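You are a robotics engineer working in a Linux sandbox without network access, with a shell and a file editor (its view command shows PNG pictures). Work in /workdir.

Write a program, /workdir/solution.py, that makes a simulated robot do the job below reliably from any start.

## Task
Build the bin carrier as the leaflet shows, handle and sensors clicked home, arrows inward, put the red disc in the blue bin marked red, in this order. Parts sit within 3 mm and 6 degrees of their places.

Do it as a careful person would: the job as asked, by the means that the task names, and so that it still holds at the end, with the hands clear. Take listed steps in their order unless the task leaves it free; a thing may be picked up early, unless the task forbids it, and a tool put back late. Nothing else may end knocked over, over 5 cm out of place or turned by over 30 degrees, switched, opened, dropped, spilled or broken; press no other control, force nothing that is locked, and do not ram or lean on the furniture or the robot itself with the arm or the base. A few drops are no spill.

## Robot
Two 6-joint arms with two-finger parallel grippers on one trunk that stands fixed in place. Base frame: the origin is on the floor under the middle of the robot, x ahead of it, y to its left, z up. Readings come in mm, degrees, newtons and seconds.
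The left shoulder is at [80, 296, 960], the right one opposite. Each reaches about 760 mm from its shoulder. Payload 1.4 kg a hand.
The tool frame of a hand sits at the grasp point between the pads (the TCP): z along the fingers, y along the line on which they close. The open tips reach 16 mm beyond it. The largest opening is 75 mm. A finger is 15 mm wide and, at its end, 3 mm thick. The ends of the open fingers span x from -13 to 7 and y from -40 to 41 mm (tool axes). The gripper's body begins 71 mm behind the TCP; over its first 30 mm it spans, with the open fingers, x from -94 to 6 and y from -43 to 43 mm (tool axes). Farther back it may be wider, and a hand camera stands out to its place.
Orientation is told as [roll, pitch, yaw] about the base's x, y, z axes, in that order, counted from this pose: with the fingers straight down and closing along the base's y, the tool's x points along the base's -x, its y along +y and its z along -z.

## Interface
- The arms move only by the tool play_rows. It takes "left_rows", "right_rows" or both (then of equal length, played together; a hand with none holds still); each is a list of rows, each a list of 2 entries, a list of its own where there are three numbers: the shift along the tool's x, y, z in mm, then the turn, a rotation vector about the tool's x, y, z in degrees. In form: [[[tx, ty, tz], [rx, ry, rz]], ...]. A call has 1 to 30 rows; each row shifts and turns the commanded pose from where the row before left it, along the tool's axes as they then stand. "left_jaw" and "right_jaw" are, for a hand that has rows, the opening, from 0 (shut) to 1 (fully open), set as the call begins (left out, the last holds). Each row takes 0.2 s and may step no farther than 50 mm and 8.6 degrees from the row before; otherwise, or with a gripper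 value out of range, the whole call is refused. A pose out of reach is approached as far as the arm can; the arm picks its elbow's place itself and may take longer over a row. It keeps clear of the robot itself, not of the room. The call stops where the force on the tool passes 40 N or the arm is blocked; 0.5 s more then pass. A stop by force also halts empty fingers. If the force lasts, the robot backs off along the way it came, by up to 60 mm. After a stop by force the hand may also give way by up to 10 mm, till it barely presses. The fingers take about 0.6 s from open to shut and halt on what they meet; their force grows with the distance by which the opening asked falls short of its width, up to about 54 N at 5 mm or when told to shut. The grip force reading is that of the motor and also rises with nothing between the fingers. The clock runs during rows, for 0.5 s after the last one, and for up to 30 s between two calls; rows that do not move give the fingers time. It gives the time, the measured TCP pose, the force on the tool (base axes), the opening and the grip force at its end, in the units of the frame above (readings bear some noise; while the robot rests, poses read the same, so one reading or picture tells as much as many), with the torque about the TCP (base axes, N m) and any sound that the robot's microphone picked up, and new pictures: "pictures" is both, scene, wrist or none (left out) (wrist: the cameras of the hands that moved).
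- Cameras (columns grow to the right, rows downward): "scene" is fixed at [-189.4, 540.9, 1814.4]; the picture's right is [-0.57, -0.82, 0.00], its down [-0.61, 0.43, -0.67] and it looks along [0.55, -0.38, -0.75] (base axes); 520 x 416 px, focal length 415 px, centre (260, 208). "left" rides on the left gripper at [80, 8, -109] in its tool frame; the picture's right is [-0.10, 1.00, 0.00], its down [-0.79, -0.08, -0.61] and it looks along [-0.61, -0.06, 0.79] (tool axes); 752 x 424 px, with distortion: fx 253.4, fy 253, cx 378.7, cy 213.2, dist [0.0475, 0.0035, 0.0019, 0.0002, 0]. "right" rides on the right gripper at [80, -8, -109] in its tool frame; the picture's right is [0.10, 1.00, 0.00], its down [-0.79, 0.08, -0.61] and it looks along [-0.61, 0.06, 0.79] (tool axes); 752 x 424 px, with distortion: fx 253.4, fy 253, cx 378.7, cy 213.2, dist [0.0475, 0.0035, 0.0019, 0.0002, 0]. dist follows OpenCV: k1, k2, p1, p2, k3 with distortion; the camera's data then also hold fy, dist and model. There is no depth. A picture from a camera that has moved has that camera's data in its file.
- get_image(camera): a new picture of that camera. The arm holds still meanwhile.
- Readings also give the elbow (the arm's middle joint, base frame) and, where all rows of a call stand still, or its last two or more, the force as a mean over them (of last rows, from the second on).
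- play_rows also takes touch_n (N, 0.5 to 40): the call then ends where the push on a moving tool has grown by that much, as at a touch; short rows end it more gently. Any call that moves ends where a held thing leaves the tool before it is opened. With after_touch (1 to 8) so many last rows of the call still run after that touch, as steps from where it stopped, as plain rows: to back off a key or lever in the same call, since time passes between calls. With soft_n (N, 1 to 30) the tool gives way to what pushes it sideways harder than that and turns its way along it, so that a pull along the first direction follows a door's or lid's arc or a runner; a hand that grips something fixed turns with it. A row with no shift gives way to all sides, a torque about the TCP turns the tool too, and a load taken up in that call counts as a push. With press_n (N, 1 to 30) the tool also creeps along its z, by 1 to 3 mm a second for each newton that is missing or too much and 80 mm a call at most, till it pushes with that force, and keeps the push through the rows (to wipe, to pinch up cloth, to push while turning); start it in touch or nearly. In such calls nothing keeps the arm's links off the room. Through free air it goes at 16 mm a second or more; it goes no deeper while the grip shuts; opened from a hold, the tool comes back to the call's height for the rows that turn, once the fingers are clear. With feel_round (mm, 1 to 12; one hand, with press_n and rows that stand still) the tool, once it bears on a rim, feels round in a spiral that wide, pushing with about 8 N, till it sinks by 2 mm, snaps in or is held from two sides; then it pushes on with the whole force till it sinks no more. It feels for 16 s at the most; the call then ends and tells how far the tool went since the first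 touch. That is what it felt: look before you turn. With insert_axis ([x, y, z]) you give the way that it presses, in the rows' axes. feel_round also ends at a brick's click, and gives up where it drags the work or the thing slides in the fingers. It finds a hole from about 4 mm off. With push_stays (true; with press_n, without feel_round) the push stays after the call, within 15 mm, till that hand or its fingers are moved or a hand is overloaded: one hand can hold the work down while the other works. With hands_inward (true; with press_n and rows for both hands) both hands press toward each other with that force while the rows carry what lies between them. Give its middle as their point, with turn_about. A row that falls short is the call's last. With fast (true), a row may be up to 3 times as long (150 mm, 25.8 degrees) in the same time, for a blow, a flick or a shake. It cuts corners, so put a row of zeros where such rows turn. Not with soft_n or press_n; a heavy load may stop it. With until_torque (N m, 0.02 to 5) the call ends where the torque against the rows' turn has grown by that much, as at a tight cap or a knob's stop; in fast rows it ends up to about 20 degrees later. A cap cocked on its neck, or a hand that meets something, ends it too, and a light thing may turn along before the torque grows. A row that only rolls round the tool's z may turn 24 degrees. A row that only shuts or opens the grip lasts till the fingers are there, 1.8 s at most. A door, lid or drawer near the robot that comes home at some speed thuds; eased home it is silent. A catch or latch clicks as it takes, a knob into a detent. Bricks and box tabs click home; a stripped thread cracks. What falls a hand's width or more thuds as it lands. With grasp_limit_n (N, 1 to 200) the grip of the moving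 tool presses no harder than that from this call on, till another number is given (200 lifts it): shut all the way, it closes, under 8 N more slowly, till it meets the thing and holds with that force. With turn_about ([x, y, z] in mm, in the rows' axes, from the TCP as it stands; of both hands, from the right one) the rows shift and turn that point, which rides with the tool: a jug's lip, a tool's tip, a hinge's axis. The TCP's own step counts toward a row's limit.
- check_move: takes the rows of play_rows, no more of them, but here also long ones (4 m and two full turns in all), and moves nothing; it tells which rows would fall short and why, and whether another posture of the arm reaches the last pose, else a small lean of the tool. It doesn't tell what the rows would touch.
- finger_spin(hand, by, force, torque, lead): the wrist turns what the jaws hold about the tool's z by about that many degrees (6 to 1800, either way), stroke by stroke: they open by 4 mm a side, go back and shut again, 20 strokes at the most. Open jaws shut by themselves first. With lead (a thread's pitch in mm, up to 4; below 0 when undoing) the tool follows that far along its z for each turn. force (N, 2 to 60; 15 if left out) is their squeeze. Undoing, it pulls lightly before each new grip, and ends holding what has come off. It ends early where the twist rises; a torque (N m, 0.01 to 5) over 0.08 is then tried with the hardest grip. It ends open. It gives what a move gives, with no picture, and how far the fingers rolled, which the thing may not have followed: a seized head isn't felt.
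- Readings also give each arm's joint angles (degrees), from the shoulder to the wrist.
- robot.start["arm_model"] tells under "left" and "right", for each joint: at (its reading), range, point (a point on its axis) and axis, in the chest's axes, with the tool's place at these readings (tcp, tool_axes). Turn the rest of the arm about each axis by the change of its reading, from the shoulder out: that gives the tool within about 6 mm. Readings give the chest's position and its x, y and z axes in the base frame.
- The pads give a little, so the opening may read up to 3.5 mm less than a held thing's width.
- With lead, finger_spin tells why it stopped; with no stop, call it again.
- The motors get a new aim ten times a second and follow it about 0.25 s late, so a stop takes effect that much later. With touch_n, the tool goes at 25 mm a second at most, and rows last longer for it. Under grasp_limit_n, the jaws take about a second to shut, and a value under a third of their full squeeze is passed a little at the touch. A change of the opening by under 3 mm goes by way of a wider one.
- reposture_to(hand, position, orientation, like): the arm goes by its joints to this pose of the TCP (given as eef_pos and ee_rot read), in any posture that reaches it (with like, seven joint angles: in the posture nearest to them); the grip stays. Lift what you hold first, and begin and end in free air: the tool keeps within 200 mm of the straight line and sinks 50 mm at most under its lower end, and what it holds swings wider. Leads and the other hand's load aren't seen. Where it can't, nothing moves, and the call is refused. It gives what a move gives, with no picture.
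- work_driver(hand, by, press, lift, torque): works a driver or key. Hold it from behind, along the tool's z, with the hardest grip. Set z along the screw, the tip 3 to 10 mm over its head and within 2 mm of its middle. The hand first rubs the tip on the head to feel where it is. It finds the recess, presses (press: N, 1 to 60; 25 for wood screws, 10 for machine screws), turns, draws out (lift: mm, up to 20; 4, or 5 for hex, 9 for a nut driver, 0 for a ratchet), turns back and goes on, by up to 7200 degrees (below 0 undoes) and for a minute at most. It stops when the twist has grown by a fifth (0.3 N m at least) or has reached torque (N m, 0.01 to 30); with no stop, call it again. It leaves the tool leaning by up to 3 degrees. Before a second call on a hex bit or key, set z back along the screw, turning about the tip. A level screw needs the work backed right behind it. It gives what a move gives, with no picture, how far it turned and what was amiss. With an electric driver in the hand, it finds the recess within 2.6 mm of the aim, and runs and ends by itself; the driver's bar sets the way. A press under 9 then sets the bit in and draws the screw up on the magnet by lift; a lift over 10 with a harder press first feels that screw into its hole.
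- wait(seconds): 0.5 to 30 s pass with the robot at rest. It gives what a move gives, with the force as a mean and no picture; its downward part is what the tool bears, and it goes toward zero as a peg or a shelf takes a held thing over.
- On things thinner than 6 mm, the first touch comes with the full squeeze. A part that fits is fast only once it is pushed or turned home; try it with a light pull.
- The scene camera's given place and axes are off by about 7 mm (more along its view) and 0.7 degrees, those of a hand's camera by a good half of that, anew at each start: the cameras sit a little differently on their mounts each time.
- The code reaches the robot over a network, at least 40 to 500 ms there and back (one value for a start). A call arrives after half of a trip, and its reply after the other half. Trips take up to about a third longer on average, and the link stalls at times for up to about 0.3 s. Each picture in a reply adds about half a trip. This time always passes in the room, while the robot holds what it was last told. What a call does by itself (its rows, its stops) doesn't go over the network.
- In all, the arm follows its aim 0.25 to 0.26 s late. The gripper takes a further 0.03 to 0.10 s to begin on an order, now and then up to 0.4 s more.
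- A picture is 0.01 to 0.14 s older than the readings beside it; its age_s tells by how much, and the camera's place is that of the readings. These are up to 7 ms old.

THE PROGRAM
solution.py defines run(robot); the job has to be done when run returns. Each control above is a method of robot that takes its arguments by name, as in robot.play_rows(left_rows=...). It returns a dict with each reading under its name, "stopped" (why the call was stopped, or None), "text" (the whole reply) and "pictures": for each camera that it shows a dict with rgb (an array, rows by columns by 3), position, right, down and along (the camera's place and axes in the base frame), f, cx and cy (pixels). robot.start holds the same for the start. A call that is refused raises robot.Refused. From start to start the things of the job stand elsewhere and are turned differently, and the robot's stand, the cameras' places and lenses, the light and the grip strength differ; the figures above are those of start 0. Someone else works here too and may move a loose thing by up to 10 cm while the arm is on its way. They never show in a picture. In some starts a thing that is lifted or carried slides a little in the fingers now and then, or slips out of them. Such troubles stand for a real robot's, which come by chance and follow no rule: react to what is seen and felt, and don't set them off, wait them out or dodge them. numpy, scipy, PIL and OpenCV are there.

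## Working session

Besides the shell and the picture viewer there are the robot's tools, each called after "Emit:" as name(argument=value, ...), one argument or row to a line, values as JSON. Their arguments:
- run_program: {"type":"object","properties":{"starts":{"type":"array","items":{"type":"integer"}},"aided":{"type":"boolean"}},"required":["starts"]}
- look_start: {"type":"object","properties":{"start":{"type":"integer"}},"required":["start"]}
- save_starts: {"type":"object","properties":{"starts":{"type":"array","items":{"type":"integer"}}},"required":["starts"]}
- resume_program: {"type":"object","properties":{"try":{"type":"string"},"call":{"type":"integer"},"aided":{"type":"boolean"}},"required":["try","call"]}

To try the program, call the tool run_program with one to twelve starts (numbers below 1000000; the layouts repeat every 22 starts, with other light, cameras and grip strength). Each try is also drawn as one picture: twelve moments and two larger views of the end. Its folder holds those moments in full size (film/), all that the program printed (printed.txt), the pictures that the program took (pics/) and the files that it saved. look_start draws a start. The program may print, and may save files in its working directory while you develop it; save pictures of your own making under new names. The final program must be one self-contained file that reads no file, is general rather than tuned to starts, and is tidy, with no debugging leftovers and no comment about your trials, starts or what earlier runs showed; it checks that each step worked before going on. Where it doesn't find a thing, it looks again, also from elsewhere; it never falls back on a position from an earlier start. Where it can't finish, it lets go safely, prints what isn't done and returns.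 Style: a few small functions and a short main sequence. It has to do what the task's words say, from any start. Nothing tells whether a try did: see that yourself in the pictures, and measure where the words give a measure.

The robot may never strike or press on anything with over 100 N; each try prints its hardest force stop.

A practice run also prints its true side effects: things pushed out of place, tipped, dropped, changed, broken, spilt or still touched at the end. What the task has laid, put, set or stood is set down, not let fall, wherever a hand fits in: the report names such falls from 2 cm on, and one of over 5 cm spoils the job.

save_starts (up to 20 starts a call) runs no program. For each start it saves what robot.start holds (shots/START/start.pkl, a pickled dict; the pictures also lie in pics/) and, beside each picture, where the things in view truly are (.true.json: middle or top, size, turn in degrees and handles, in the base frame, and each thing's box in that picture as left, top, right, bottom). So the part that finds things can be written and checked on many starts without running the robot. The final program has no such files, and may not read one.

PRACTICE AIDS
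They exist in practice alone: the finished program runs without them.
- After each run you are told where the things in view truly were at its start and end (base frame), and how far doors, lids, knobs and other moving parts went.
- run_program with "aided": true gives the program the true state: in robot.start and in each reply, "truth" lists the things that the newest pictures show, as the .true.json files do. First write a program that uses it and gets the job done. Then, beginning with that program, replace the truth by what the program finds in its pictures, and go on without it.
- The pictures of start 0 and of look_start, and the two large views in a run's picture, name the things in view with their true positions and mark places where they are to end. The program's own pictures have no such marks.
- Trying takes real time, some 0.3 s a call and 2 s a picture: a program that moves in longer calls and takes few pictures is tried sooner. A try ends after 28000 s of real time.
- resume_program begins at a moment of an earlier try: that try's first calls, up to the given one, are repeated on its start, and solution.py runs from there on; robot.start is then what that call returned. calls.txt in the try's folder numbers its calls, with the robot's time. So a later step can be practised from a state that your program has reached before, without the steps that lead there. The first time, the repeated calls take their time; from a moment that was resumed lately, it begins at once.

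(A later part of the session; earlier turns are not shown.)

```bash
cd /workdir; cat > dev/lib0.py <<'E'
import pickle
import numpy as np, cv2
from scipy.spatial.transform import Rotation as Rot
np.set_printoptions(precision=1, suppress=True, linewidth=200)
DOWN = np.diag([-1.0, 1.0, -1.0])
def rpy(roll=0, pitch=0, yaw=0):
    return Rot.from_euler('xyz', [roll, pitch, yaw], degrees=True).as_matrix() @ DOWN
def to_rpy(R):
    return Rot.from_matrix(R @ DOWN).as_euler('xyz', degrees=True)
SHOTS=[]
class Arm:
    def __init__(s, robot, side):
        s.robot, s.side = robot, side
        s.take(robot.start); s.cp, s.cR = s.p.copy(), s.R.copy()
    def take(s, r):
        s.r = r
        s.p = np.array(r[s.side+'_eef_pos'], float); s.R = rpy(*r[s.side+'_ee_rot'])
        s.f = np.array(r[s.side+'_ft_force']); s.w = r[s.side+'_gripper_width']
        s.q = np.array(r[s.side+'_joint angles'])
    def move(s, p=None, R=None, jaw=None, step=40, turn=8, still=0, say=True, **kw):
        p = s.cp if p is None else np.array(p, float); R = s.cR if R is None else R
        rv = Rot.from_matrix(s.cR.T @ R).as_rotvec(degrees=True)
        n = int(max(1, np.ceil(np.linalg.norm(p - s.cp)/step), np.ceil(np.linalg.norm(rv)/turn)))
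        n = min(n, 30-still)
        rows = []; Ri = s.cR; d = (p - s.cp)/n; dR = Rot.from_rotvec(rv/n, degrees=True).as_matrix()
        for i in range(n):
            rows.append([(Ri.T @ d).tolist(), (rv/n).tolist()]); Ri = Ri @ dR
        rows += [[[0,0,0],[0,0,0]]]*still
        kw[s.side+'_rows'] = rows
        if jaw is not None: kw[s.side+'_jaw'] = jaw/75
        r = s.robot.play_rows(**kw); s.take(r); s.cp, s.cR = p, R
        if say: print(s.side, 't',r['time_s'],'cmd', p, to_rpy(R), 'err', s.p-p, Rot.from_matrix(s.R@R.T).as_rotvec(degrees=True), 'f', s.f, 'w', s.w, 'q', s.q, r['stopped'])
        return r
    def shot(s, name):
        r = s.robot.get_image(camera=s.side)
        pic = r['pictures'][s.side]
        SHOTS.append(dict(name=name, side=s.side, pic=pic, p=s.p, R=s.R, q=s.q, w=s.w, truth=r.get('truth')))
        pickle.dump(SHOTS, open('shots.pkl','wb'))
        cv2.imwrite(name+'.png', pic['rgb'][::-1,::-1,::-1])
        return r
CAM=np.array([80,0,-109.])
def tcp_for_cam(c,R): return np.array(c,float)-R@CAM
E
cat > dev/e1.py <<'E'
def run(robot):
    L,R=Arm(robot,'left'),Arm(robot,'right')
    print(robot.start['truth'])
    r=R.move(R.cp+[0,0,130]); print(r['text'])
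    R.move(still=2); R.move(still=2)
    L.move(L.cp+[0,0,160])
    R.move([380,-450,1020]); r=R.shot('tray'); print(r.keys(), r['text'])
    for y in (-590,-500,-410,-320):
        O=rpy(0,-40,0)
        R.move([490,y,985],O,still=1); R.shot(f'leaf_lo{-y}')
    for y in (-320,-410,-500,-590):
        O=rpy(0,-40,0)
        R.move([560,y,1105],O,still=1); R.shot(f'leaf_hi{-y}')
    R.move([400,-300,1080],rpy(0,0,0))
    R.move([520,-100,1040],rpy(0,0,0),still=1); R.shot('plate')
    R.move([480,-100,950],rpy(0,0,0),still=1); R.shot('plate2')
    R.move([400,-300,1080],rpy(0,0,0))
    L.move([500,430,1080],still=1); L.shot('bins')
E
cat dev/lib0.py dev/e1.py > solution.py
```

```text
(no output)
```

Emit:
run_program(
  starts=[0],
  aided=true,
)

```text
start 0: the program ran to its end; ended at 31 s after 30 calls; force stops 0; side effects: none; picture: runs/002_start0/film.png
truly, at the start (base frame, mm): carrier plate middle [512.0, -5.0, 876.0], turned -90.0 degrees; bin guide middle [407.0, -293.0, 866.0], turned -88.0 degrees; bin guide middle [409.0, -345.0, 866.0], turned -88.0 degrees; bin guide middle [411.0, -397.0, 866.0], turned -88.0 degrees; bin guide middle [413.0, -449.0, 866.0], turned -88.0 degrees; splash shield middle [552.0, 432.0, 906.0], turned -90.0 degrees; carrier bin middle [434.0, 569.0, 895.0], turned -90.0 degrees; carrier bin middle [435.0, 432.0, 895.0], turned -90.0 degrees; carrier bin middle [435.0, 295.0, 895.0], turned -90.0 degrees; bin sensor middle [369.0, -508.0, 865.0], turned -88.0 degrees; bin sensor middle [415.0, -506.0, 865.0], turned -88.0 degrees; bin sensor middle [461.0, -505.0, 865.0], turned -88.0 degrees; pull handle middle [419.0, -626.0, 876.0], turned 2.0 degrees; red disc middle [417.0, -570.0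, 890.0], turned 92.0 degrees; blue bin marked red top [442.0, 569.0, 859.0], turned -90.0 degrees; guide parts tray middle [413.0, -458.0, 869.0], turned -88.0 degrees
truly, at the end (base frame, mm): carrier plate middle [512.0, -5.0, 876.0], turned -90.0 degrees; bin guide middle [407.0, -293.0, 866.0], turned -88.0 degrees; bin guide middle [409.0, -345.0, 866.0], turned -88.0 degrees; bin guide middle [411.0, -397.0, 866.0], turned -88.0 degrees; bin guide middle [413.0, -449.0, 866.0], turned -88.0 degrees; splash shield middle [552.0, 432.0, 906.0], turned -90.0 degrees; carrier bin middle [434.0, 569.0, 895.0], turned -90.0 degrees; carrier bin middle [435.0, 432.0, 895.0], turned -90.0 degrees; carrier bin middle [435.0, 295.0, 895.0], turned -90.0 degrees; bin sensor middle [369.0, -508.0, 865.0], turned -88.0 degrees; bin sensor middle [415.0, -506.0, 865.0], turned -88.0 degrees; bin sensor middle [461.0, -505.0, 865.0], turned -88.0 degrees; pull handle middle [419.0, -626.0, 876.0], turned 2.0 degrees; red disc middle [417.0, -570.0, 890.0], turned 92.0 degrees; blue bin marked red top [442.0, 569.0, 859.0], turned -90.0 degrees; guide parts tray middle [413.0, -458.0, 869.0], turned -88.0 degrees
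 0.1 -3.3] w 75.0 q [10.8  4.6  0.  87.8 87.7 89.7 10.9] None
right t 6.9 cmd [ 380. -450. 1020.] [-0.5 -0.1 -0.3] err [-63.  -75.1  -7.6] [0.3 0.2 0.3] f [ 3.  -2.5  1.7] w 75.0 q [-36.7  24.4   0.   67.4  88.1  90.2 -36.7] None
dict_keys(['stopped', 'text', 'taken', 'truth', 'pictures']) taken
right t 9.2 cmd [ 490. -590.  985.] [  0. -40.   0.] err [-65.5 -73.4  -4.2] [-0.2  0.3  0. ] f [-1.7  2.  -1.1] w 75.0 q [-51.2  37.8   0.   58.3  56.3  60.3 -43.8] None
right t 11.0 cmd [ 490. -500.  985.] [  0. -40.   0.] err [-63.4 -76.5  -5.8] [-0.2 -0.4  0.4] f [ 0.9 -2.3  0.4] w 75.0 q [-43.4  20.3   0.   85.8  42.3  63.5 -36.2] None
right t 12.9 cmd [ 490. -410.  985.] [  0. -40.   0.] err [-65.6 -76.3  -5.4] [-0.2 -0.3  0.5] f [ 1.1 -2.   1. ] w 75.0 q [-32.7   6.8   0.  103.   34.8  69.4 -26.6] None
right t 14.8 cmd [ 490. -320.  985.] [  0. -40.   0.] err [-64.5 -76.4  -5.3] [-0.2 -0.1  0.5] f [ 1.6 -0.8  1.7] w 75.0 q [-18.3  -2.    0.  112.7  30.6  78.2 -14.6] None
right t 16.9 cmd [ 560. -320. 1105.] [  0. -40.   0.] err [-66.8 -75.4  -3.8] [-0.3 -0.4  0.3] f [-1.5  0.3 -1. ] w 75.0 q [-14.8  15.9   0.   64.7  60.   80.5 -11.8] None
right t 18.7 cmd [ 560. -410. 1105.] [  0. -40.   0.] err [-66.3 -76.   -4.5] [-0.4 -0.2 -0.3] f [-2.3  0.6 -2. ] w 75.0 q [-27.2  26.3   0.   49.6  67.   73.3 -21.3] None
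right t 20.4 cmd [ 560. -500. 1105.] [  0. -40.   0.] err [-66.3 -45.9 -16.4] [ 0.9  1.5 -0.2] f [ 2.5 -1.6  0.1] w 75.0 q [-34.2  45.6   0.   17.7  83.6  69.1 -27.4] None
right t 21.6 cmd [ 560. -590. 1105.] [  0. -40.   0.] err [-67.8  42.1  -2.2] [-0.5 -0.4 -0.1] f [ 0.9 -0.1  0.3] w 75.0 q [-34.6  44.8   0.   16.4  83.5  68.8 -27.8] None
right t 24.1 cmd [ 400. -300. 1080.] [0. 0. 0.] err [-12.7 -52.2  -3.3] [ -0.2 -14.4   0.2] f [-3.1  1.2 -5.1] w 75.0 q [-8.9 14.2  0.  65.1 86.5 88.  -8.8] None
right t 25.2 cmd [ 520. -100. 1040.] [0. 0. 0.] err [-108.4 -202.    27.1] [ -0.1 -12.4   0.3] f [-2.9 -0.1 -2.4] w 75.0 q [-0.3 20.7  0.  58.6 88.2 90.  -0.6] None
right t 27.1 cmd [ 480. -100.  950.] [0. 0. 0.] err [ -81.4 -202.7   24.9] [ -0.1 -13.5   0.3] f [0.9 0.8 0.1] w 75.0 q [-0.4 11.6  0.  92.1 62.8 89.9 -0.7] None
right t 29.5 cmd [ 400. -300. 1080.] [0. 0. 0.] err [-101.8 -186.4   -5.9] [ -0.6 -13.6   0. ] f [-0.3  0.8 -1.4] w 75.0 q [-37.4   8.1   0.   72.9  87.8  82.3 -36.6] None
left t 30.4 cmd [ 500.  430. 1080.] [-0.3  0.2  0. ] err [-192.9 -179.1  -47.2] [-0.  -0.3 -0. ] f [-1.  -0.4 -0.9] w 75.0 q [ 9.4  6.   0.  86.2 87.7 89.7  9.5] None
```

```bash
cd /workdir; ls runs runs/002_start0; cut -c1-400 runs/002_start0/printed.txt | head -40; cut -c1-250 runs/002_start0/calls.txt | head -12
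```

```text
runs:
002_start0

runs/002_start0:
bins.png
calls.txt
film
film.png
leaf_hi320.png
leaf_hi410.png
leaf_hi500.png
leaf_hi590.png
leaf_lo320.png
leaf_lo410.png
leaf_lo500.png
leaf_lo590.png
pics
plate.png
plate2.png
printed.txt
shots.pkl
solution.py
tray.png
[{'name': 'carrier plate', 'centre': [512.0, -5.0, 876.0], 'size': [400.0, 204.0, 52.0], 'yaw': -90.0, 'tilt': 0, 'foot_top_z': [850.0, 902.0]}, {'name': 'bin guide', 'centre': [407.0, -293.0, 866.0], 'size': [22.0, 110.0, 20.0], 'yaw': -88.0, 'tilt': 0, 'foot_top_z': [856.0, 876.0]}, {'name': 'bin guide', 'centre': [409.0, -345.0, 866.0], 'size': [22.0, 110.0, 20.0], 'yaw': -88.0, 'tilt': 0, 'foo
right t 1.5 cmd [ 258.9 -591.9 1014.1] [-0.5 -0.1 -0.3] err [ 0.1  0.6 -0.5] [-0.3 -0.2 -0. ] f [-2.4  3.2 -2.7] w 75.0 q [-50.1  24.5   0.   66.9  87.8  90.3 -49.8] None
time_s: 1.5
left_eef_pos: [299.2, 244.0, 884.1]
left_ee_rot: [-0.3, 0.2, 0.0]
left_ft_force: [0.0, 0.8, -0.5]
left_ft_torque: [-0.02, -0.01, 0.02]
left_gripper_width: 75.0
left_grip_force: 0.0
left_joint angles: [11.0, 7.9, 0.0, 118.6, 53.6, 89.7, 11.0]
left_elbow: [115.0, 289.1, 1221.1]
right_eef_pos: [259.0, -591.3, 1013.6]
right_ee_rot: [-0.8, -0.3, -0.3]
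right_ft_force: [-2.4, 3.2, -2.7]
right_ft_torque: [-0.01, -0.03, -0.01]
right_gripper_width: 75.0
right_grip_force: 0.0
right_joint angles: [-50.1, 24.5, 0.0, 66.9, 87.8, 90.3, -49.8]
right_elbow: [143.0, -399.0, 1200.0]
right joints allow a turn about the tool's z of: [0.0, -60.0]
chest position: [0.0, -0.0, 960.1]
chest axes: [[1.0, 0.0, 0.0], [0.0, 1.0, 0.0], [0.0, 0.0, 1.0]]
right t 2.8 cmd [ 258.9 -591.9 1014.1] [-0.5 -0.1 -0.3] err [ 0.1  0.5 -0.4] [-0.3 -0.2 -0. ] f [ 0.   2.1 -1.1] w 75.0 q [-50.1  24.5   0.   66.9  87.8  90.3 -49.8] None
right t 4.1 cmd [ 258.9 -591.9 1014.1] [-0.5 -0.1 -0.3] err [ 0.1  0.5 -0.4] [-0.3 -0.2 -0. ] f [-1.   1.4  0. ] w 75.0 q [-50.1  24.5   0.   66.9  87.8  90.3 -49.8] None
left t 5.6 cmd [ 299.2  243.9 1044.1] [-0.3  0.2  0. ] err [ -0.4   1.3 -11.4] [-0.   0.   0.2] f [-4.7  0.1 -3.3] w 75.0 q [10.8  4.6  0.  87.8 87.7 89.7 10.9] None
right t 6.9 cmd [ 380. -450. 1020.] [-0.5 -0.1 -0.3] err [-63.  -75.1  -7.6] [0.3 0.2 0.3] f [ 3.  -2.5  1.7] w 75.0 q [-36.7  24.4   0.   67.4  88.1  90.2 -36.7] None
dict_keys(['stopped', 'text', 'taken', 'truth', 'pictures']) taken
right t 9.2 cmd [ 490. -590.  985.] [  0. -40.   0.] err [-65.5 -73.4  -4.2] [-0.2  0.3  0. ] f [-1.7  2.  -1.1] w 75.0 q [-51.2  37.8   0.   58.3  56.3  60.3 -43.8] None
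right t 11.0 cmd [ 490. -500.  985.] [  0. -40.   0.] err [-63.4 -76.5  -5.8] [-0.2 -0.4  0.4] f [ 0.9 -2.3  0.4] w 75.0 q [-43.4  20.3   0.   85.8  42.3  63.5 -36.2] None
right t 12.9 cmd [ 490. -410.  985.] [  0. -40.   0.] err [-65.6 -76.3  -5.4] [-0.2 -0.3  0.5] f [ 1.1 -2.   1. ] w 75.0 q [-32.7   6.8   0.  103.   34.8  69.4 -26.6] None
right t 14.8 cmd [ 490. -320.  985.] [  0. -40.   0.] err [-64.5 -76.4  -5.3] [-0.2 -0.1  0.5] f [ 1.6 -0.8  1.7] w 75.0 q [-18.3  -2.    0.  112.7  30.6  78.2 -14.6] None
right t 16.9 cmd [ 560. -320. 1105.] [  0. -40.   0.] err [-66.8 -75.4  -3.8] [-0.3 -0.4  0.3] f [-1.5  0.3 -1. ] w 75.0 q [-14.8  15.9   0.   64.7  60.   80.5 -11.8] None
right t 18.7 cmd [ 560. -410. 1105.] [  0. -40.   0.] err [-66.3 -76.   -4.5] [-0.4 -0.2 -0.3] f [-2.3  0.6 -2. ] w 75.0 q [-27.2  26.3   0.   49.6  67.   73.3 -21.3] None
right t 20.4 cmd [ 560. -500. 1105.] [  0. -40.   0.] err [-66.3 -45.9 -16.4] [ 0.9  1.5 -0.2] f [ 2.5 -1.6  0.1] w 75.0 q [-34.2  45.6   0.   17.7  83.6  69.1 -27.4] None
right t 21.6 cmd [ 560. -590. 1105.] [  0. -40.   0.] err [-67.8  42.1  -2.2] [-0.5 -0.4 -0.1] f [ 0.9 -0.1  0.3] w 75.0 q [-34.6  44.8   0.   16.4  83.5  68.8 -27.8] None
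right t 24.1 cmd [ 400. -300. 1080.] [0. 0. 0.] err [-12.7 -52.2  -3.3] [ -0.2 -14.4   0.2] f [-3.1  1.2 -5.1] w 75.0 q [-8.9 14.2  0.  65.1 86.5 88.  -8.8] None
right t 25.2 cmd [ 520. -100. 1040.] [0. 0. 0.] err [-108.4 -202.    27.1] [ -0.1 -12.4   0.3] f [-2.9 -0.1 -2.4] w 75.0 q [-0.3 20.7  0.  58.6 88.2 90.  -0.6] None
right t 27.1 cmd [ 480. -100.  950.] [0. 0. 0.] err [ -81.4 -202.7   24.9] [ -0.1 -13.5   0.3] f [0.9 0.8 0.1] w 75.0 q [-0.4 11.6  0.  92.1 62.8 89.9 -0.7] None
right t 29.5 cmd [ 400. -300. 1080.] [0. 0. 0.] err [-101.8 -186.4   -5.9] [ -0.6 -13.6   0. ] f [-0.3  0.8 -1.4] w 75.0 q [-37.4   8.1   0.   72.9  87.8  82.3 -36.6] None
left t 30.4 cmd [ 500.  430. 1080.] [-0.3  0.2  0. ] err [-192.9 -179.1  -47.2] [-0.  -0.3 -0. ] f [-1.  -0.4 -0.9] w 75.0 q [ 9.4  6.   0.  86.2 87.7 89.7  9.5] None
1 1.5 s play_rows
2 2.8 s play_rows
3 4.1 s play_rows
4 5.6 s play_rows
5 6.9 s play_rows
6 7.1 s get_image
7 9.2 s play_rows
8 9.4 s get_image
9 11.0 s play_rows
10 11.2 s get_image
11 12.9 s play_rows
12 13.1 s get_image
```

```bash
cd /workdir; cat > dev/mont.py <<'E'
import sys
from PIL import Image
out=sys.argv[1]; cols=int(sys.argv[2]); sc=float(sys.argv[3]); ims=[Image.open(f).convert('RGB') for f in sys.argv[4:]]
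w,h=int(ims[0].width*sc),int(ims[0].height*sc)
W=Image.new('RGB',(w*cols,h*((len(ims)+cols-1)//cols)))
for i,im in enumerate(ims): W.paste(im.resize((w,h),Image.LANCZOS),(i%cols*w,i//cols*h))
W.save(out)
E
cd runs/002_start0; python3 ../../dev/mont.py ../../pics/a.png 2 1 tray.png leaf_lo410.png leaf_hi320.png plate2.png
```

```text
(no output)
```

View /workdir/pics/a.png

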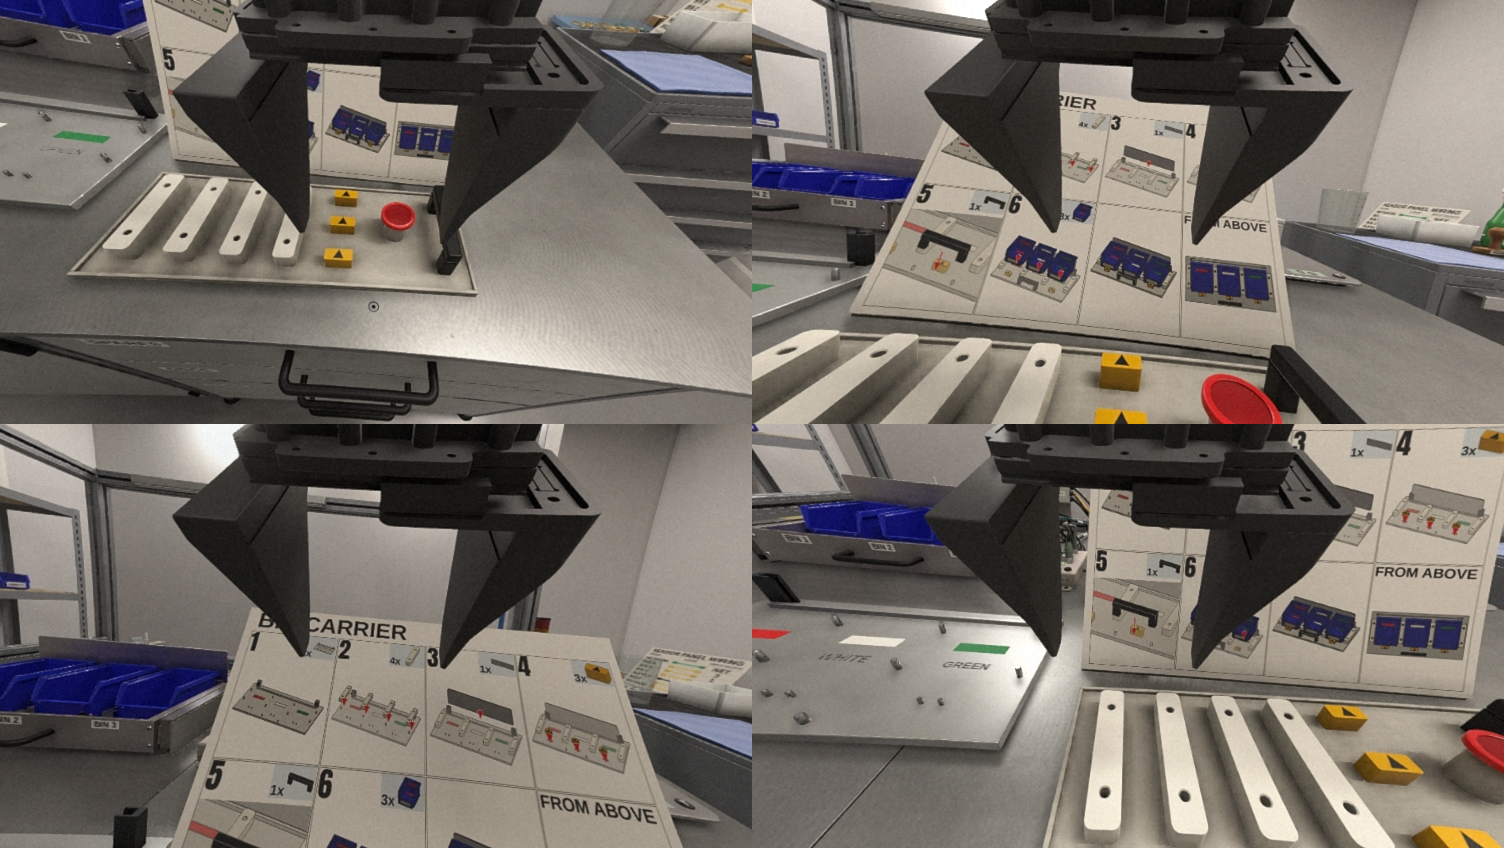

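```bash
cd /workdir; cat > dev/kin.py <<'E'
import numpy as np
UPPER, FORE, BEND, WRIST, HAND, CRANK = 264.0, 252.2, np.radians(13.76), 74.0, 166.0, 44.3
LIMITS = np.array([[-148,173],[-88,118],[2,175],[-88,88],[2,178],[-118,118]],float)
def ik(side, p, R):
    s = 1 if side=='right' else -1
    W = np.asarray(p,float) - HAND*R[:,2] - CRANK*R[:,0] - [60, -300*s, 960]
    a = np.arctan2(W[1], W[0])
    out = np.array([np.cos(a), np.sin(a), 0]); lat = np.array([-np.sin(a), np.cos(a), 0]); up=np.array([0,0,1.])
    z = R[:,2]
    pitch = np.arctan2(z@out, z[2]) % (2*np.pi)
    side_ang = np.arcsin(np.clip(z@lat,-1,1))
    r = np.hypot(W[0],W[1]) - 20 - WRIST*np.sin(pitch); h = W[2] - WRIST*np.cos(pitch)
    c = (r*r+h*h-UPPER**2-FORE**2)/(2*UPPER*FORE)
    if c>1: return None
    e = np.arccos(c)
    q2 = np.arctan2(r,h) - np.arctan2(FORE*np.sin(e), UPPER+FORE*np.cos(e))
    q4 = e + BEND
    x0 = out*np.cos(pitch) - up*np.sin(pitch)
    roll = np.arctan2(np.cross(x0,R[:,0])@z, x0@R[:,0])
    return np.degrees([a*s, q2, q4, pitch-q2-q4, np.pi/2 - s*side_ang, s*roll])
def margin(side,p,R):
    q=ik(side,p,R)
    if q is None: return -99
    return min((q-LIMITS[:,0]).min(), (LIMITS[:,1]-q).min(), q[2]-np.degrees(BEND))
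E
cat > dev/t1.py <<'E'
exec(open('dev/lib0.py').read()); exec(open('dev/kin.py').read())
for s in pickle.load(open('runs/002_start0/shots.pkl','rb')):
    q=ik(s['side'],s['p'],s['R']); print(s['side'],q if q is None else q-s['q'][[0,1,3,4,5,6]], s['R'].T@(s['pic']['position']-s['p']))
print('max x for right arm at z, pitch, y')
for z in (875,905,950,1000,1050):
  for pit in (15,0,-10,-20,-30,-40):
    o=[]
    for y in (-300,-200,-100,0,100,200):
        xs=[x for x in range(250,850,5) if margin('right',[x,y,z],rpy(0,pit,0))>3 and ik('right',[x,y,z],rpy(0,pit,0))[2]>28]
        o.append((xs[0],xs[-1]) if xs else None)
    print(z,pit,o)
E
python3 dev/t1.py
```

```text
right [ 0.   0.   0.1 -0.   0.   0. ] [  80.    -7.4 -108.4]
right [ 0.1 -0.  -0.  -0.   0.   0.1] [  80.9   -7.6 -108.9]
right [ 0.   0.1 -0.1 -0.  -0.   0.1] [  80.9   -7.4 -108.9]
right [ 0.   0.1 -0.  -0.1 -0.   0. ] [  81.    -7.4 -109.2]
right [ 0.   0.2 -0.1  0.  -0.  -0. ] [  80.9   -7.4 -108.9]
right [-0.   0.2 -0.3  0.1 -0.  -0. ] [  81.1   -7.5 -108.8]
right [ 0.1  0.2 -0.3  0.1  0.1 -0. ] [  81.    -7.4 -108.8]
right [ 0.   0.4 -0.6  0.3 -0.1  0. ] [  84.1   -8.8 -104.4]
right None [  80.9   -7.4 -108.9]
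right [ 0.   0.1 -0.   0.  -0.   0. ] [  80.7   -7.4 -108.1]
right [ 0.   0.1 -0.  -0.   0.   0. ] [  80.7   -7.4 -108.7]
left [ 0.   0.   0.  -0.1  0.  -0.1] [  80.1    7.4 -109.2]
max x for right arm at z, pitch, y
875 15 [(250, 430), (250, 420), (250, 395), (250, 340), (250, 250), None]
875 0 [(250, 520), (250, 510), (250, 480), (250, 420), (250, 325), None]
875 -10 [(250, 560), (250, 550), (250, 520), (250, 465), (250, 365), None]
875 -20 [(250, 605), (250, 595), (250, 565), (250, 510), (250, 410), None]
875 -30 [(250, 650), (250, 640), (250, 610), (250, 555), (250, 460), None]
875 -40 [(250, 695), (250, 685), (250, 655), (250, 600), (250, 510), (250, 315)]
905 15 [(250, 405), (250, 395), (250, 365), (250, 310), None, None]
905 0 [(250, 500), (250, 490), (250, 460), (250, 400), (250, 295), None]
905 -10 [(250, 550), (250, 540), (250, 510), (250, 450), (250, 350), None]
905 -20 [(250, 595), (250, 585), (250, 555), (250, 495), (250, 395), None]
905 -30 [(250, 640), (250, 630), (250, 600), (250, 540), (250, 445), None]
905 -40 [(250, 685), (250, 675), (250, 645), (250, 590), (250, 495), (250, 265)]
950 15 [(250, 340), (250, 330), (250, 300), None, None, None]
950 0 [(250, 465), (250, 455), (250, 415), (250, 350), None, None]
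950 -10 [(250, 530), (250, 520), (250, 485), (250, 415), (250, 290), None]
950 -20 [(250, 575), (250, 565), (250, 530), (250, 470), (250, 360), None]
950 -30 [(250, 620), (250, 610), (250, 580), (250, 520), (250, 410), None]
950 -40 [(250, 670), (250, 660), (250, 625), (250, 570), (250, 465), None]
1000 15 [None, None, None, None, None, None]
1000 0 [(250, 390), (250, 375), (250, 330), None, None, None]
1000 -10 [(250, 485), (250, 470), (250, 430), (250, 340), None, None]
1000 -20 [(250, 545), (250, 535), (250, 500), (250, 425), None, None]
1000 -30 [(250, 595), (250, 585), (250, 550), (250, 480), (250, 355), None]
1000 -40 [(250, 645), (250, 635), (250, 600), (250, 535), (250, 420), None]
1050 15 [None, None, None, None, None, None]
1050 0 [None, None, None, None, None, None]
1050 -10 [(250, 390), (250, 370), None, None, None, None]
1050 -20 [(250, 500), (250, 485), (250, 435), (250, 295), None, None]
1050 -30 [(250, 560), (250, 545), (250, 510), (250, 430), None, None]
1050 -40 [(250, 610), (250, 600), (250, 565), (250, 490), (270, 335), None]
```

```bash
cd /workdir; cat > dev/e2.py <<'E'
PLAN=[('right',[259,-592,1000],(0,-10,0),None),('left',[299,244,1000],(0,-10,0),None),
('right',[400,-550,1010],(0,-30,0),None),
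('right',[530,-555,990],(0,-40,0),'lo1'),('right',[535,-355,990],(0,-40,0),'lo2'),
('right',[600,-355,1105],(0,-45,0),'hi2'),('right',[575,-520,1095],(0,-50,-10),'hi1'),
('right',[420,-520,1020],(0,-20,0),None),
('right',[440,-560,940],(0,0,0),'parts'),('right',[440,-400,930],(0,0,0),'guides'),
('right',[380,-540,960],(0,-15,-60),'handle'),
('right',[400,-300,1000],(0,-15,0),None),
('right',[480,-100,1000],(0,-20,20),'p1'),('right',[470,-120,915],(0,-10,0),'p2'),('right',[430,-10,915],(0,-15,0),'p3'),
('right',[590,-170,945],(0,-30,0),'p4'),('right',[520,-100,960],(0,-25,30),'p5'),
('right',[400,-300,1000],(0,-15,0),None),
('left',[420,430,1040],(0,-20,0),'b1'),('left',[490,430,1000],(0,-20,0),'b2'),('left',[490,300,1000],(0,-15,0),'b3'),
('left',[450,200,1020],(0,-20,-20),None),
('left',[480,100,1000],(0,-20,-20),'p6'),('left',[560,150,960],(0,-25,0),'p7'),
]
def run(robot):
    A={s:Arm(robot,s) for s in ('left','right')}
    for s,p,o,n in PLAN:
        A[s].move(p,rpy(*o),still=1)
        if n: A[s].shot(n)
if __name__=='__main__':
    for s,p,o,n in PLAN: print(s,p,o,ik(s,p,rpy(*o)),round(margin(s,p,rpy(*o))))
E
cat dev/lib0.py dev/kin.py dev/e2.py > solution.py; python3 solution.py
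```

```text
right [259, -592, 1000] (0, -10, 0) [-53.8  18.7  77.2  78.2  81.9 -53.4] 10
left [299, 244, 1000] (0, -10, 0) [ 12.4  -5.2 104.1  71.3  92.1  12.3] 17
right [400, -550, 1010] (0, -30, 0) [-40.2  19.3  76.6  60.3  71.2 -36.2] 28
right [530, -555, 990] (0, -40, 0) [-32.7  37.2  58.4  49.2  69.7 -26.2] 39
right [535, -355, 990] (0, -40, 0) [-7.8 19.1 86.2 34.9 85.  -6. ] 53
right [600, -355, 1105] (0, -45, 0) None -99
right [575, -520, 1095] (0, -50, -10) [-25.9  39.1  36.3  55.6  77.9 -10.4] 23
right [420, -520, 1020] (0, -20, 0) [-32.5  28.2  59.6  75.1  79.4 -30.9] 13
right [440, -560, 940] (0, 0, 0) None -99
right [440, -400, 930] (0, 0, 0) [-13.3  38.3  64.8  76.9  90.  -13.3] 11
right [380, -540, 960] (0, -15, -60) [-36.9  24.6  78.3  63.2  95.8  22.4] 25
right [400, -300, 1000] (0, -15, 0) [ 0.  10.8 87.5 66.7 90.   0. ] 21
right [480, -100, 1000] (0, -20, 20) [25.6 38.3 48.5 73.3 91.9  5.3] 15
right [470, -120, 915] (0, -10, 0) [23.  42.2 60.7 67.8 93.9 22.7] 20
right [430, -10, 915] (0, -15, 0) [38.1 43.8 58.  66.3 99.2 37.1] 22
right [590, -170, 945] (0, -30, 0) [15.  48.4 46.1 56.3 97.4 13.1] 32
right [520, -100, 960] (0, -25, 30) [23.1 40.4 55.4 59.4 87.1 -6.3] 29
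right [400, -300, 1000] (0, -15, 0) [ 0.  10.8 87.5 66.7 90.   0. ] 21
left [420, 430, 1040] (0, -20, 0) [-20.7  18.2  69.3  73.6  83.1 -19.5] 14
left [490, 430, 1000] (0, -20, 0) [-17.4  33.5  56.3  71.1  84.1 -16.4] 17
left [490, 300, 1000] (0, -15, 0) [-0.  33.8 55.4 75.9 90.  -0. ] 12
left [450, 200, 1020] (0, -20, -20) [14.2 21.4 69.8 68.9 88.  -5.5] 19
left [480, 100, 1000] (0, -20, -20) [25.6 38.3 48.5 73.3 91.9  5.3] 15
left [560, 150, 960] (0, -25, 0) [17.7 49.  40.1 66.9 97.4 16.1] 21
```

```bash
cd /workdir; sed -i "s/\[600,-355,1105\],(0,-45,0)/[595,-355,1095],(0,-50,0)/; s/\[440,-560,940\],(0,0,0)/[440,-560,940],(0,-10,0)/" dev/e2.py; cat dev/lib0.py dev/kin.py dev/e2.py > solution.py; python3 solution.py | grep -c None
```

```text
0
```

Emit:
run_program(
  starts=[0],
  aided=true,
)

```text
start 0: the program ran to its end; ended at 50 s after 41 calls; force stops 0; side effects: none; picture: runs/003_start0/film.png
truly, at the start (base frame, mm): carrier plate middle [512.0, -5.0, 876.0], turned -90.0 degrees; bin guide middle [407.0, -293.0, 866.0], turned -88.0 degrees; bin guide middle [409.0, -345.0, 866.0], turned -88.0 degrees; bin guide middle [411.0, -397.0, 866.0], turned -88.0 degrees; bin guide middle [413.0, -449.0, 866.0], turned -88.0 degrees; splash shield middle [552.0, 432.0, 906.0], turned -90.0 degrees; carrier bin middle [434.0, 569.0, 895.0], turned -90.0 degrees; carrier bin middle [435.0, 432.0, 895.0], turned -90.0 degrees; carrier bin middle [435.0, 295.0, 895.0], turned -90.0 degrees; bin sensor middle [369.0, -508.0, 865.0], turned -88.0 degrees; bin sensor middle [415.0, -506.0, 865.0], turned -88.0 degrees; bin sensor middle [461.0, -505.0, 865.0], turned -88.0 degrees; pull handle middle [419.0, -626.0, 876.0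], turned 2.0 degrees; red disc middle [417.0, -570.0, 890.0], turned 92.0 degrees; blue bin marked red top [442.0, 569.0, 859.0], turned -90.0 degrees; guide parts tray middle [413.0, -458.0, 869.0], turned -88.0 degrees
truly, at the end (base frame, mm): carrier plate middle [512.0, -5.0, 876.0], turned -90.0 degrees; bin guide middle [407.0, -293.0, 866.0], turned -88.0 degrees; bin guide middle [409.0, -345.0, 866.0], turned -88.0 degrees; bin guide middle [411.0, -397.0, 866.0], turned -88.0 degrees; bin guide middle [413.0, -449.0, 866.0], turned -88.0 degrees; splash shield middle [552.0, 432.0, 906.0], turned -90.0 degrees; carrier bin middle [434.0, 569.0, 895.0], turned -90.0 degrees; carrier bin middle [435.0, 432.0, 895.0], turned -90.0 degrees; carrier bin middle [435.0, 295.0, 895.0], turned -90.0 degrees; bin sensor middle [369.0, -508.0, 865.0], turned -88.0 degrees; bin sensor middle [415.0, -506.0, 865.0], turned -88.0 degrees; bin sensor middle [461.0, -505.0, 865.0], turned -88.0 degrees; pull handle middle [419.0, -626.0, 876.0], turned 2.0 degrees; red disc middle [417.0, -570.0, 890.0], turned 92.0 degrees; blue bin marked red top [442.0, 569.0, 859.0], turned -90.0 degrees; guide parts tray middle [413.0, -458.0, 869.0], turned -88.0 degrees
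 f [ 3.6 -2.   3.1] w 75.0 q [-33.4  47.1   0.   45.3  78.8  84.  -32.8] None
right t 19.3 cmd [ 440. -400.  930.] [0. 0. 0.] err [ 1.2  0.1 -0.2] [ 0.3 -0.2  0.5] f [ 1.8 -0.2  0.7] w 75.0 q [-13.3  38.4   0.   64.7  76.9  89.6 -13.8] None
right t 22.2 cmd [ 380. -540.  960.] [  0. -15. -60.] err [-1.4  1.3 -3.4] [0.6 0.5 0.3] f [ 0.3 -0.2 -1.2] w 75.0 q [-36.9  24.9   0.   78.6  63.5  95.5  22.2] None
right t 25.0 cmd [ 400. -300. 1000.] [  0. -15.   0.] err [-1.4 -0.5 -3.9] [ 0.   0.2 -0.2] f [-0.3 -0.3 -1.2] w 75.0 q [-0.1 10.5  0.  88.6 66.  90.   0.1] None
right t 27.1 cmd [ 480. -100. 1000.] [  0. -20.  20.] err [-0.7 -1.7  3.5] [ 0.3 -0.4  0.2] f [1.6 0.6 1.1] w 75.0 q [25.4 37.3  0.  49.5 72.8 91.7  5. ] None
right t 29.0 cmd [ 470. -120.  915.] [  0. -10.   0.] err [-1.1  0.8  1.9] [ 0.2 -0.4  0.1] f [0.6 0.1 0.4] w 75.0 q [23.1 41.3  0.  61.7 67.3 93.9 22.7] None
right t 30.9 cmd [430. -10. 915.] [  0. -15.   0.] err [-1.9  2.2 -1. ] [ 0.4 -0.2  0.3] f [-2.7 -1.4  0.5] w 75.0 q [38.4 43.1  0.  59.3 65.3 99.1 37.2] None
right t 33.3 cmd [ 590. -170.  945.] [  0. -30.   0.] err [-0.2 -2.8  5.9] [-0.  -0.2 -0.6] f [ 1.3 -0.5  1.1] w 75.0 q [14.8 48.   0.  45.5 57.1 97.7 13.4] None
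right t 35.4 cmd [ 520. -100.  960.] [ -0. -25.  30.] err [ 2.5 -0.4 -3.6] [-0.1  0.3 -0.4] f [ 0.   1.2 -1.4] w 75.0 q [22.9 41.1  0.  54.8 59.5 87.1 -6. ] None
right t 38.0 cmd [ 400. -300. 1000.] [  0. -15.   0.] err [-0.1  0.8 -1.6] [ 0.  -0.1  0.2] f [3.5 0.1 1.4] w 75.0 q [ 0.1 10.6  0.  88.1 66.2 90.   0. ] None
left t 40.1 cmd [ 420.  430. 1040.] [  0. -20.   0.] err [ 1.  -0.3  1.5] [ 0.2 -0.3  0.2] f [-3.5 -2.7 -3.7] w 75.0 q [-20.6  18.1   0.   69.1  73.7  83.2 -19.2] None
left t 41.9 cmd [ 490.  430. 1000.] [  0. -20.   0.] err [-1.2 -0.3  2.7] [-0.3  0.  -0.1] f [-2.1 -0.8 -1.1] w 75.0 q [-17.5  33.3   0.   55.9  71.7  83.9 -16.5] None
left t 44.0 cmd [ 490.  300. 1000.] [  0. -15.   0.] err [ 1.2 -3.5  2.2] [-0.3 -0.5 -0.5] f [-0.1  0.8  0.9] w 75.0 q [ 0.3 33.5  0.  55.2 75.8 89.7  0. ] None
left t 45.9 cmd [ 450.  200. 1020.] [ -0. -20. -20.] err [ 2.1  0.  -0.9] [0.  0.3 0.4] f [ 1.2 -0.1  1.2] w 75.0 q [14.1 22.1  0.  68.9 69.4 88.1 -5.2] None
left t 47.4 cmd [ 480.  100. 1000.] [ -0. -20. -20.] err [0.6 1.3 1.6] [-0.3 -0.4 -0. ] f [-7.3  3.  -5.3] w 75.0 q [25.5 37.6  0.  49.3 72.7 91.8  5.1] None
left t 49.2 cmd [560. 150. 960.] [  0. -25.   0.] err [-1.1 -2.3  2.8] [-0.2 -0.4 -0.3] f [ 7.3 -2.9  2.9] w 75.0 q [18.  48.1  0.  41.1 66.4 97.3 16.1] None
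```

```bash
cd /workdir/runs/003_start0; python3 -c "
from PIL import Image
W=Image.new('RGB',(1680,920))
for i,n in enumerate(['hi2','hi1','lo2','lo1']):
    W.paste(Image.open(n+'.png').crop((166,194,586,424)).resize((840,460),Image.LANCZOS),(i%2*840,i//2*460))
W.save('../../pics/a.png')"; python3 ../../dev/mont.py ../../pics/b.png 2 1 parts.png guides.png handle.png p1.png p2.png p3.png;  python3 ../../dev/mont.py ../../pics/c.png 2 1 p4.png p7.png p6.png b1.png b2.png b3.png
```

```text
(no output)
```

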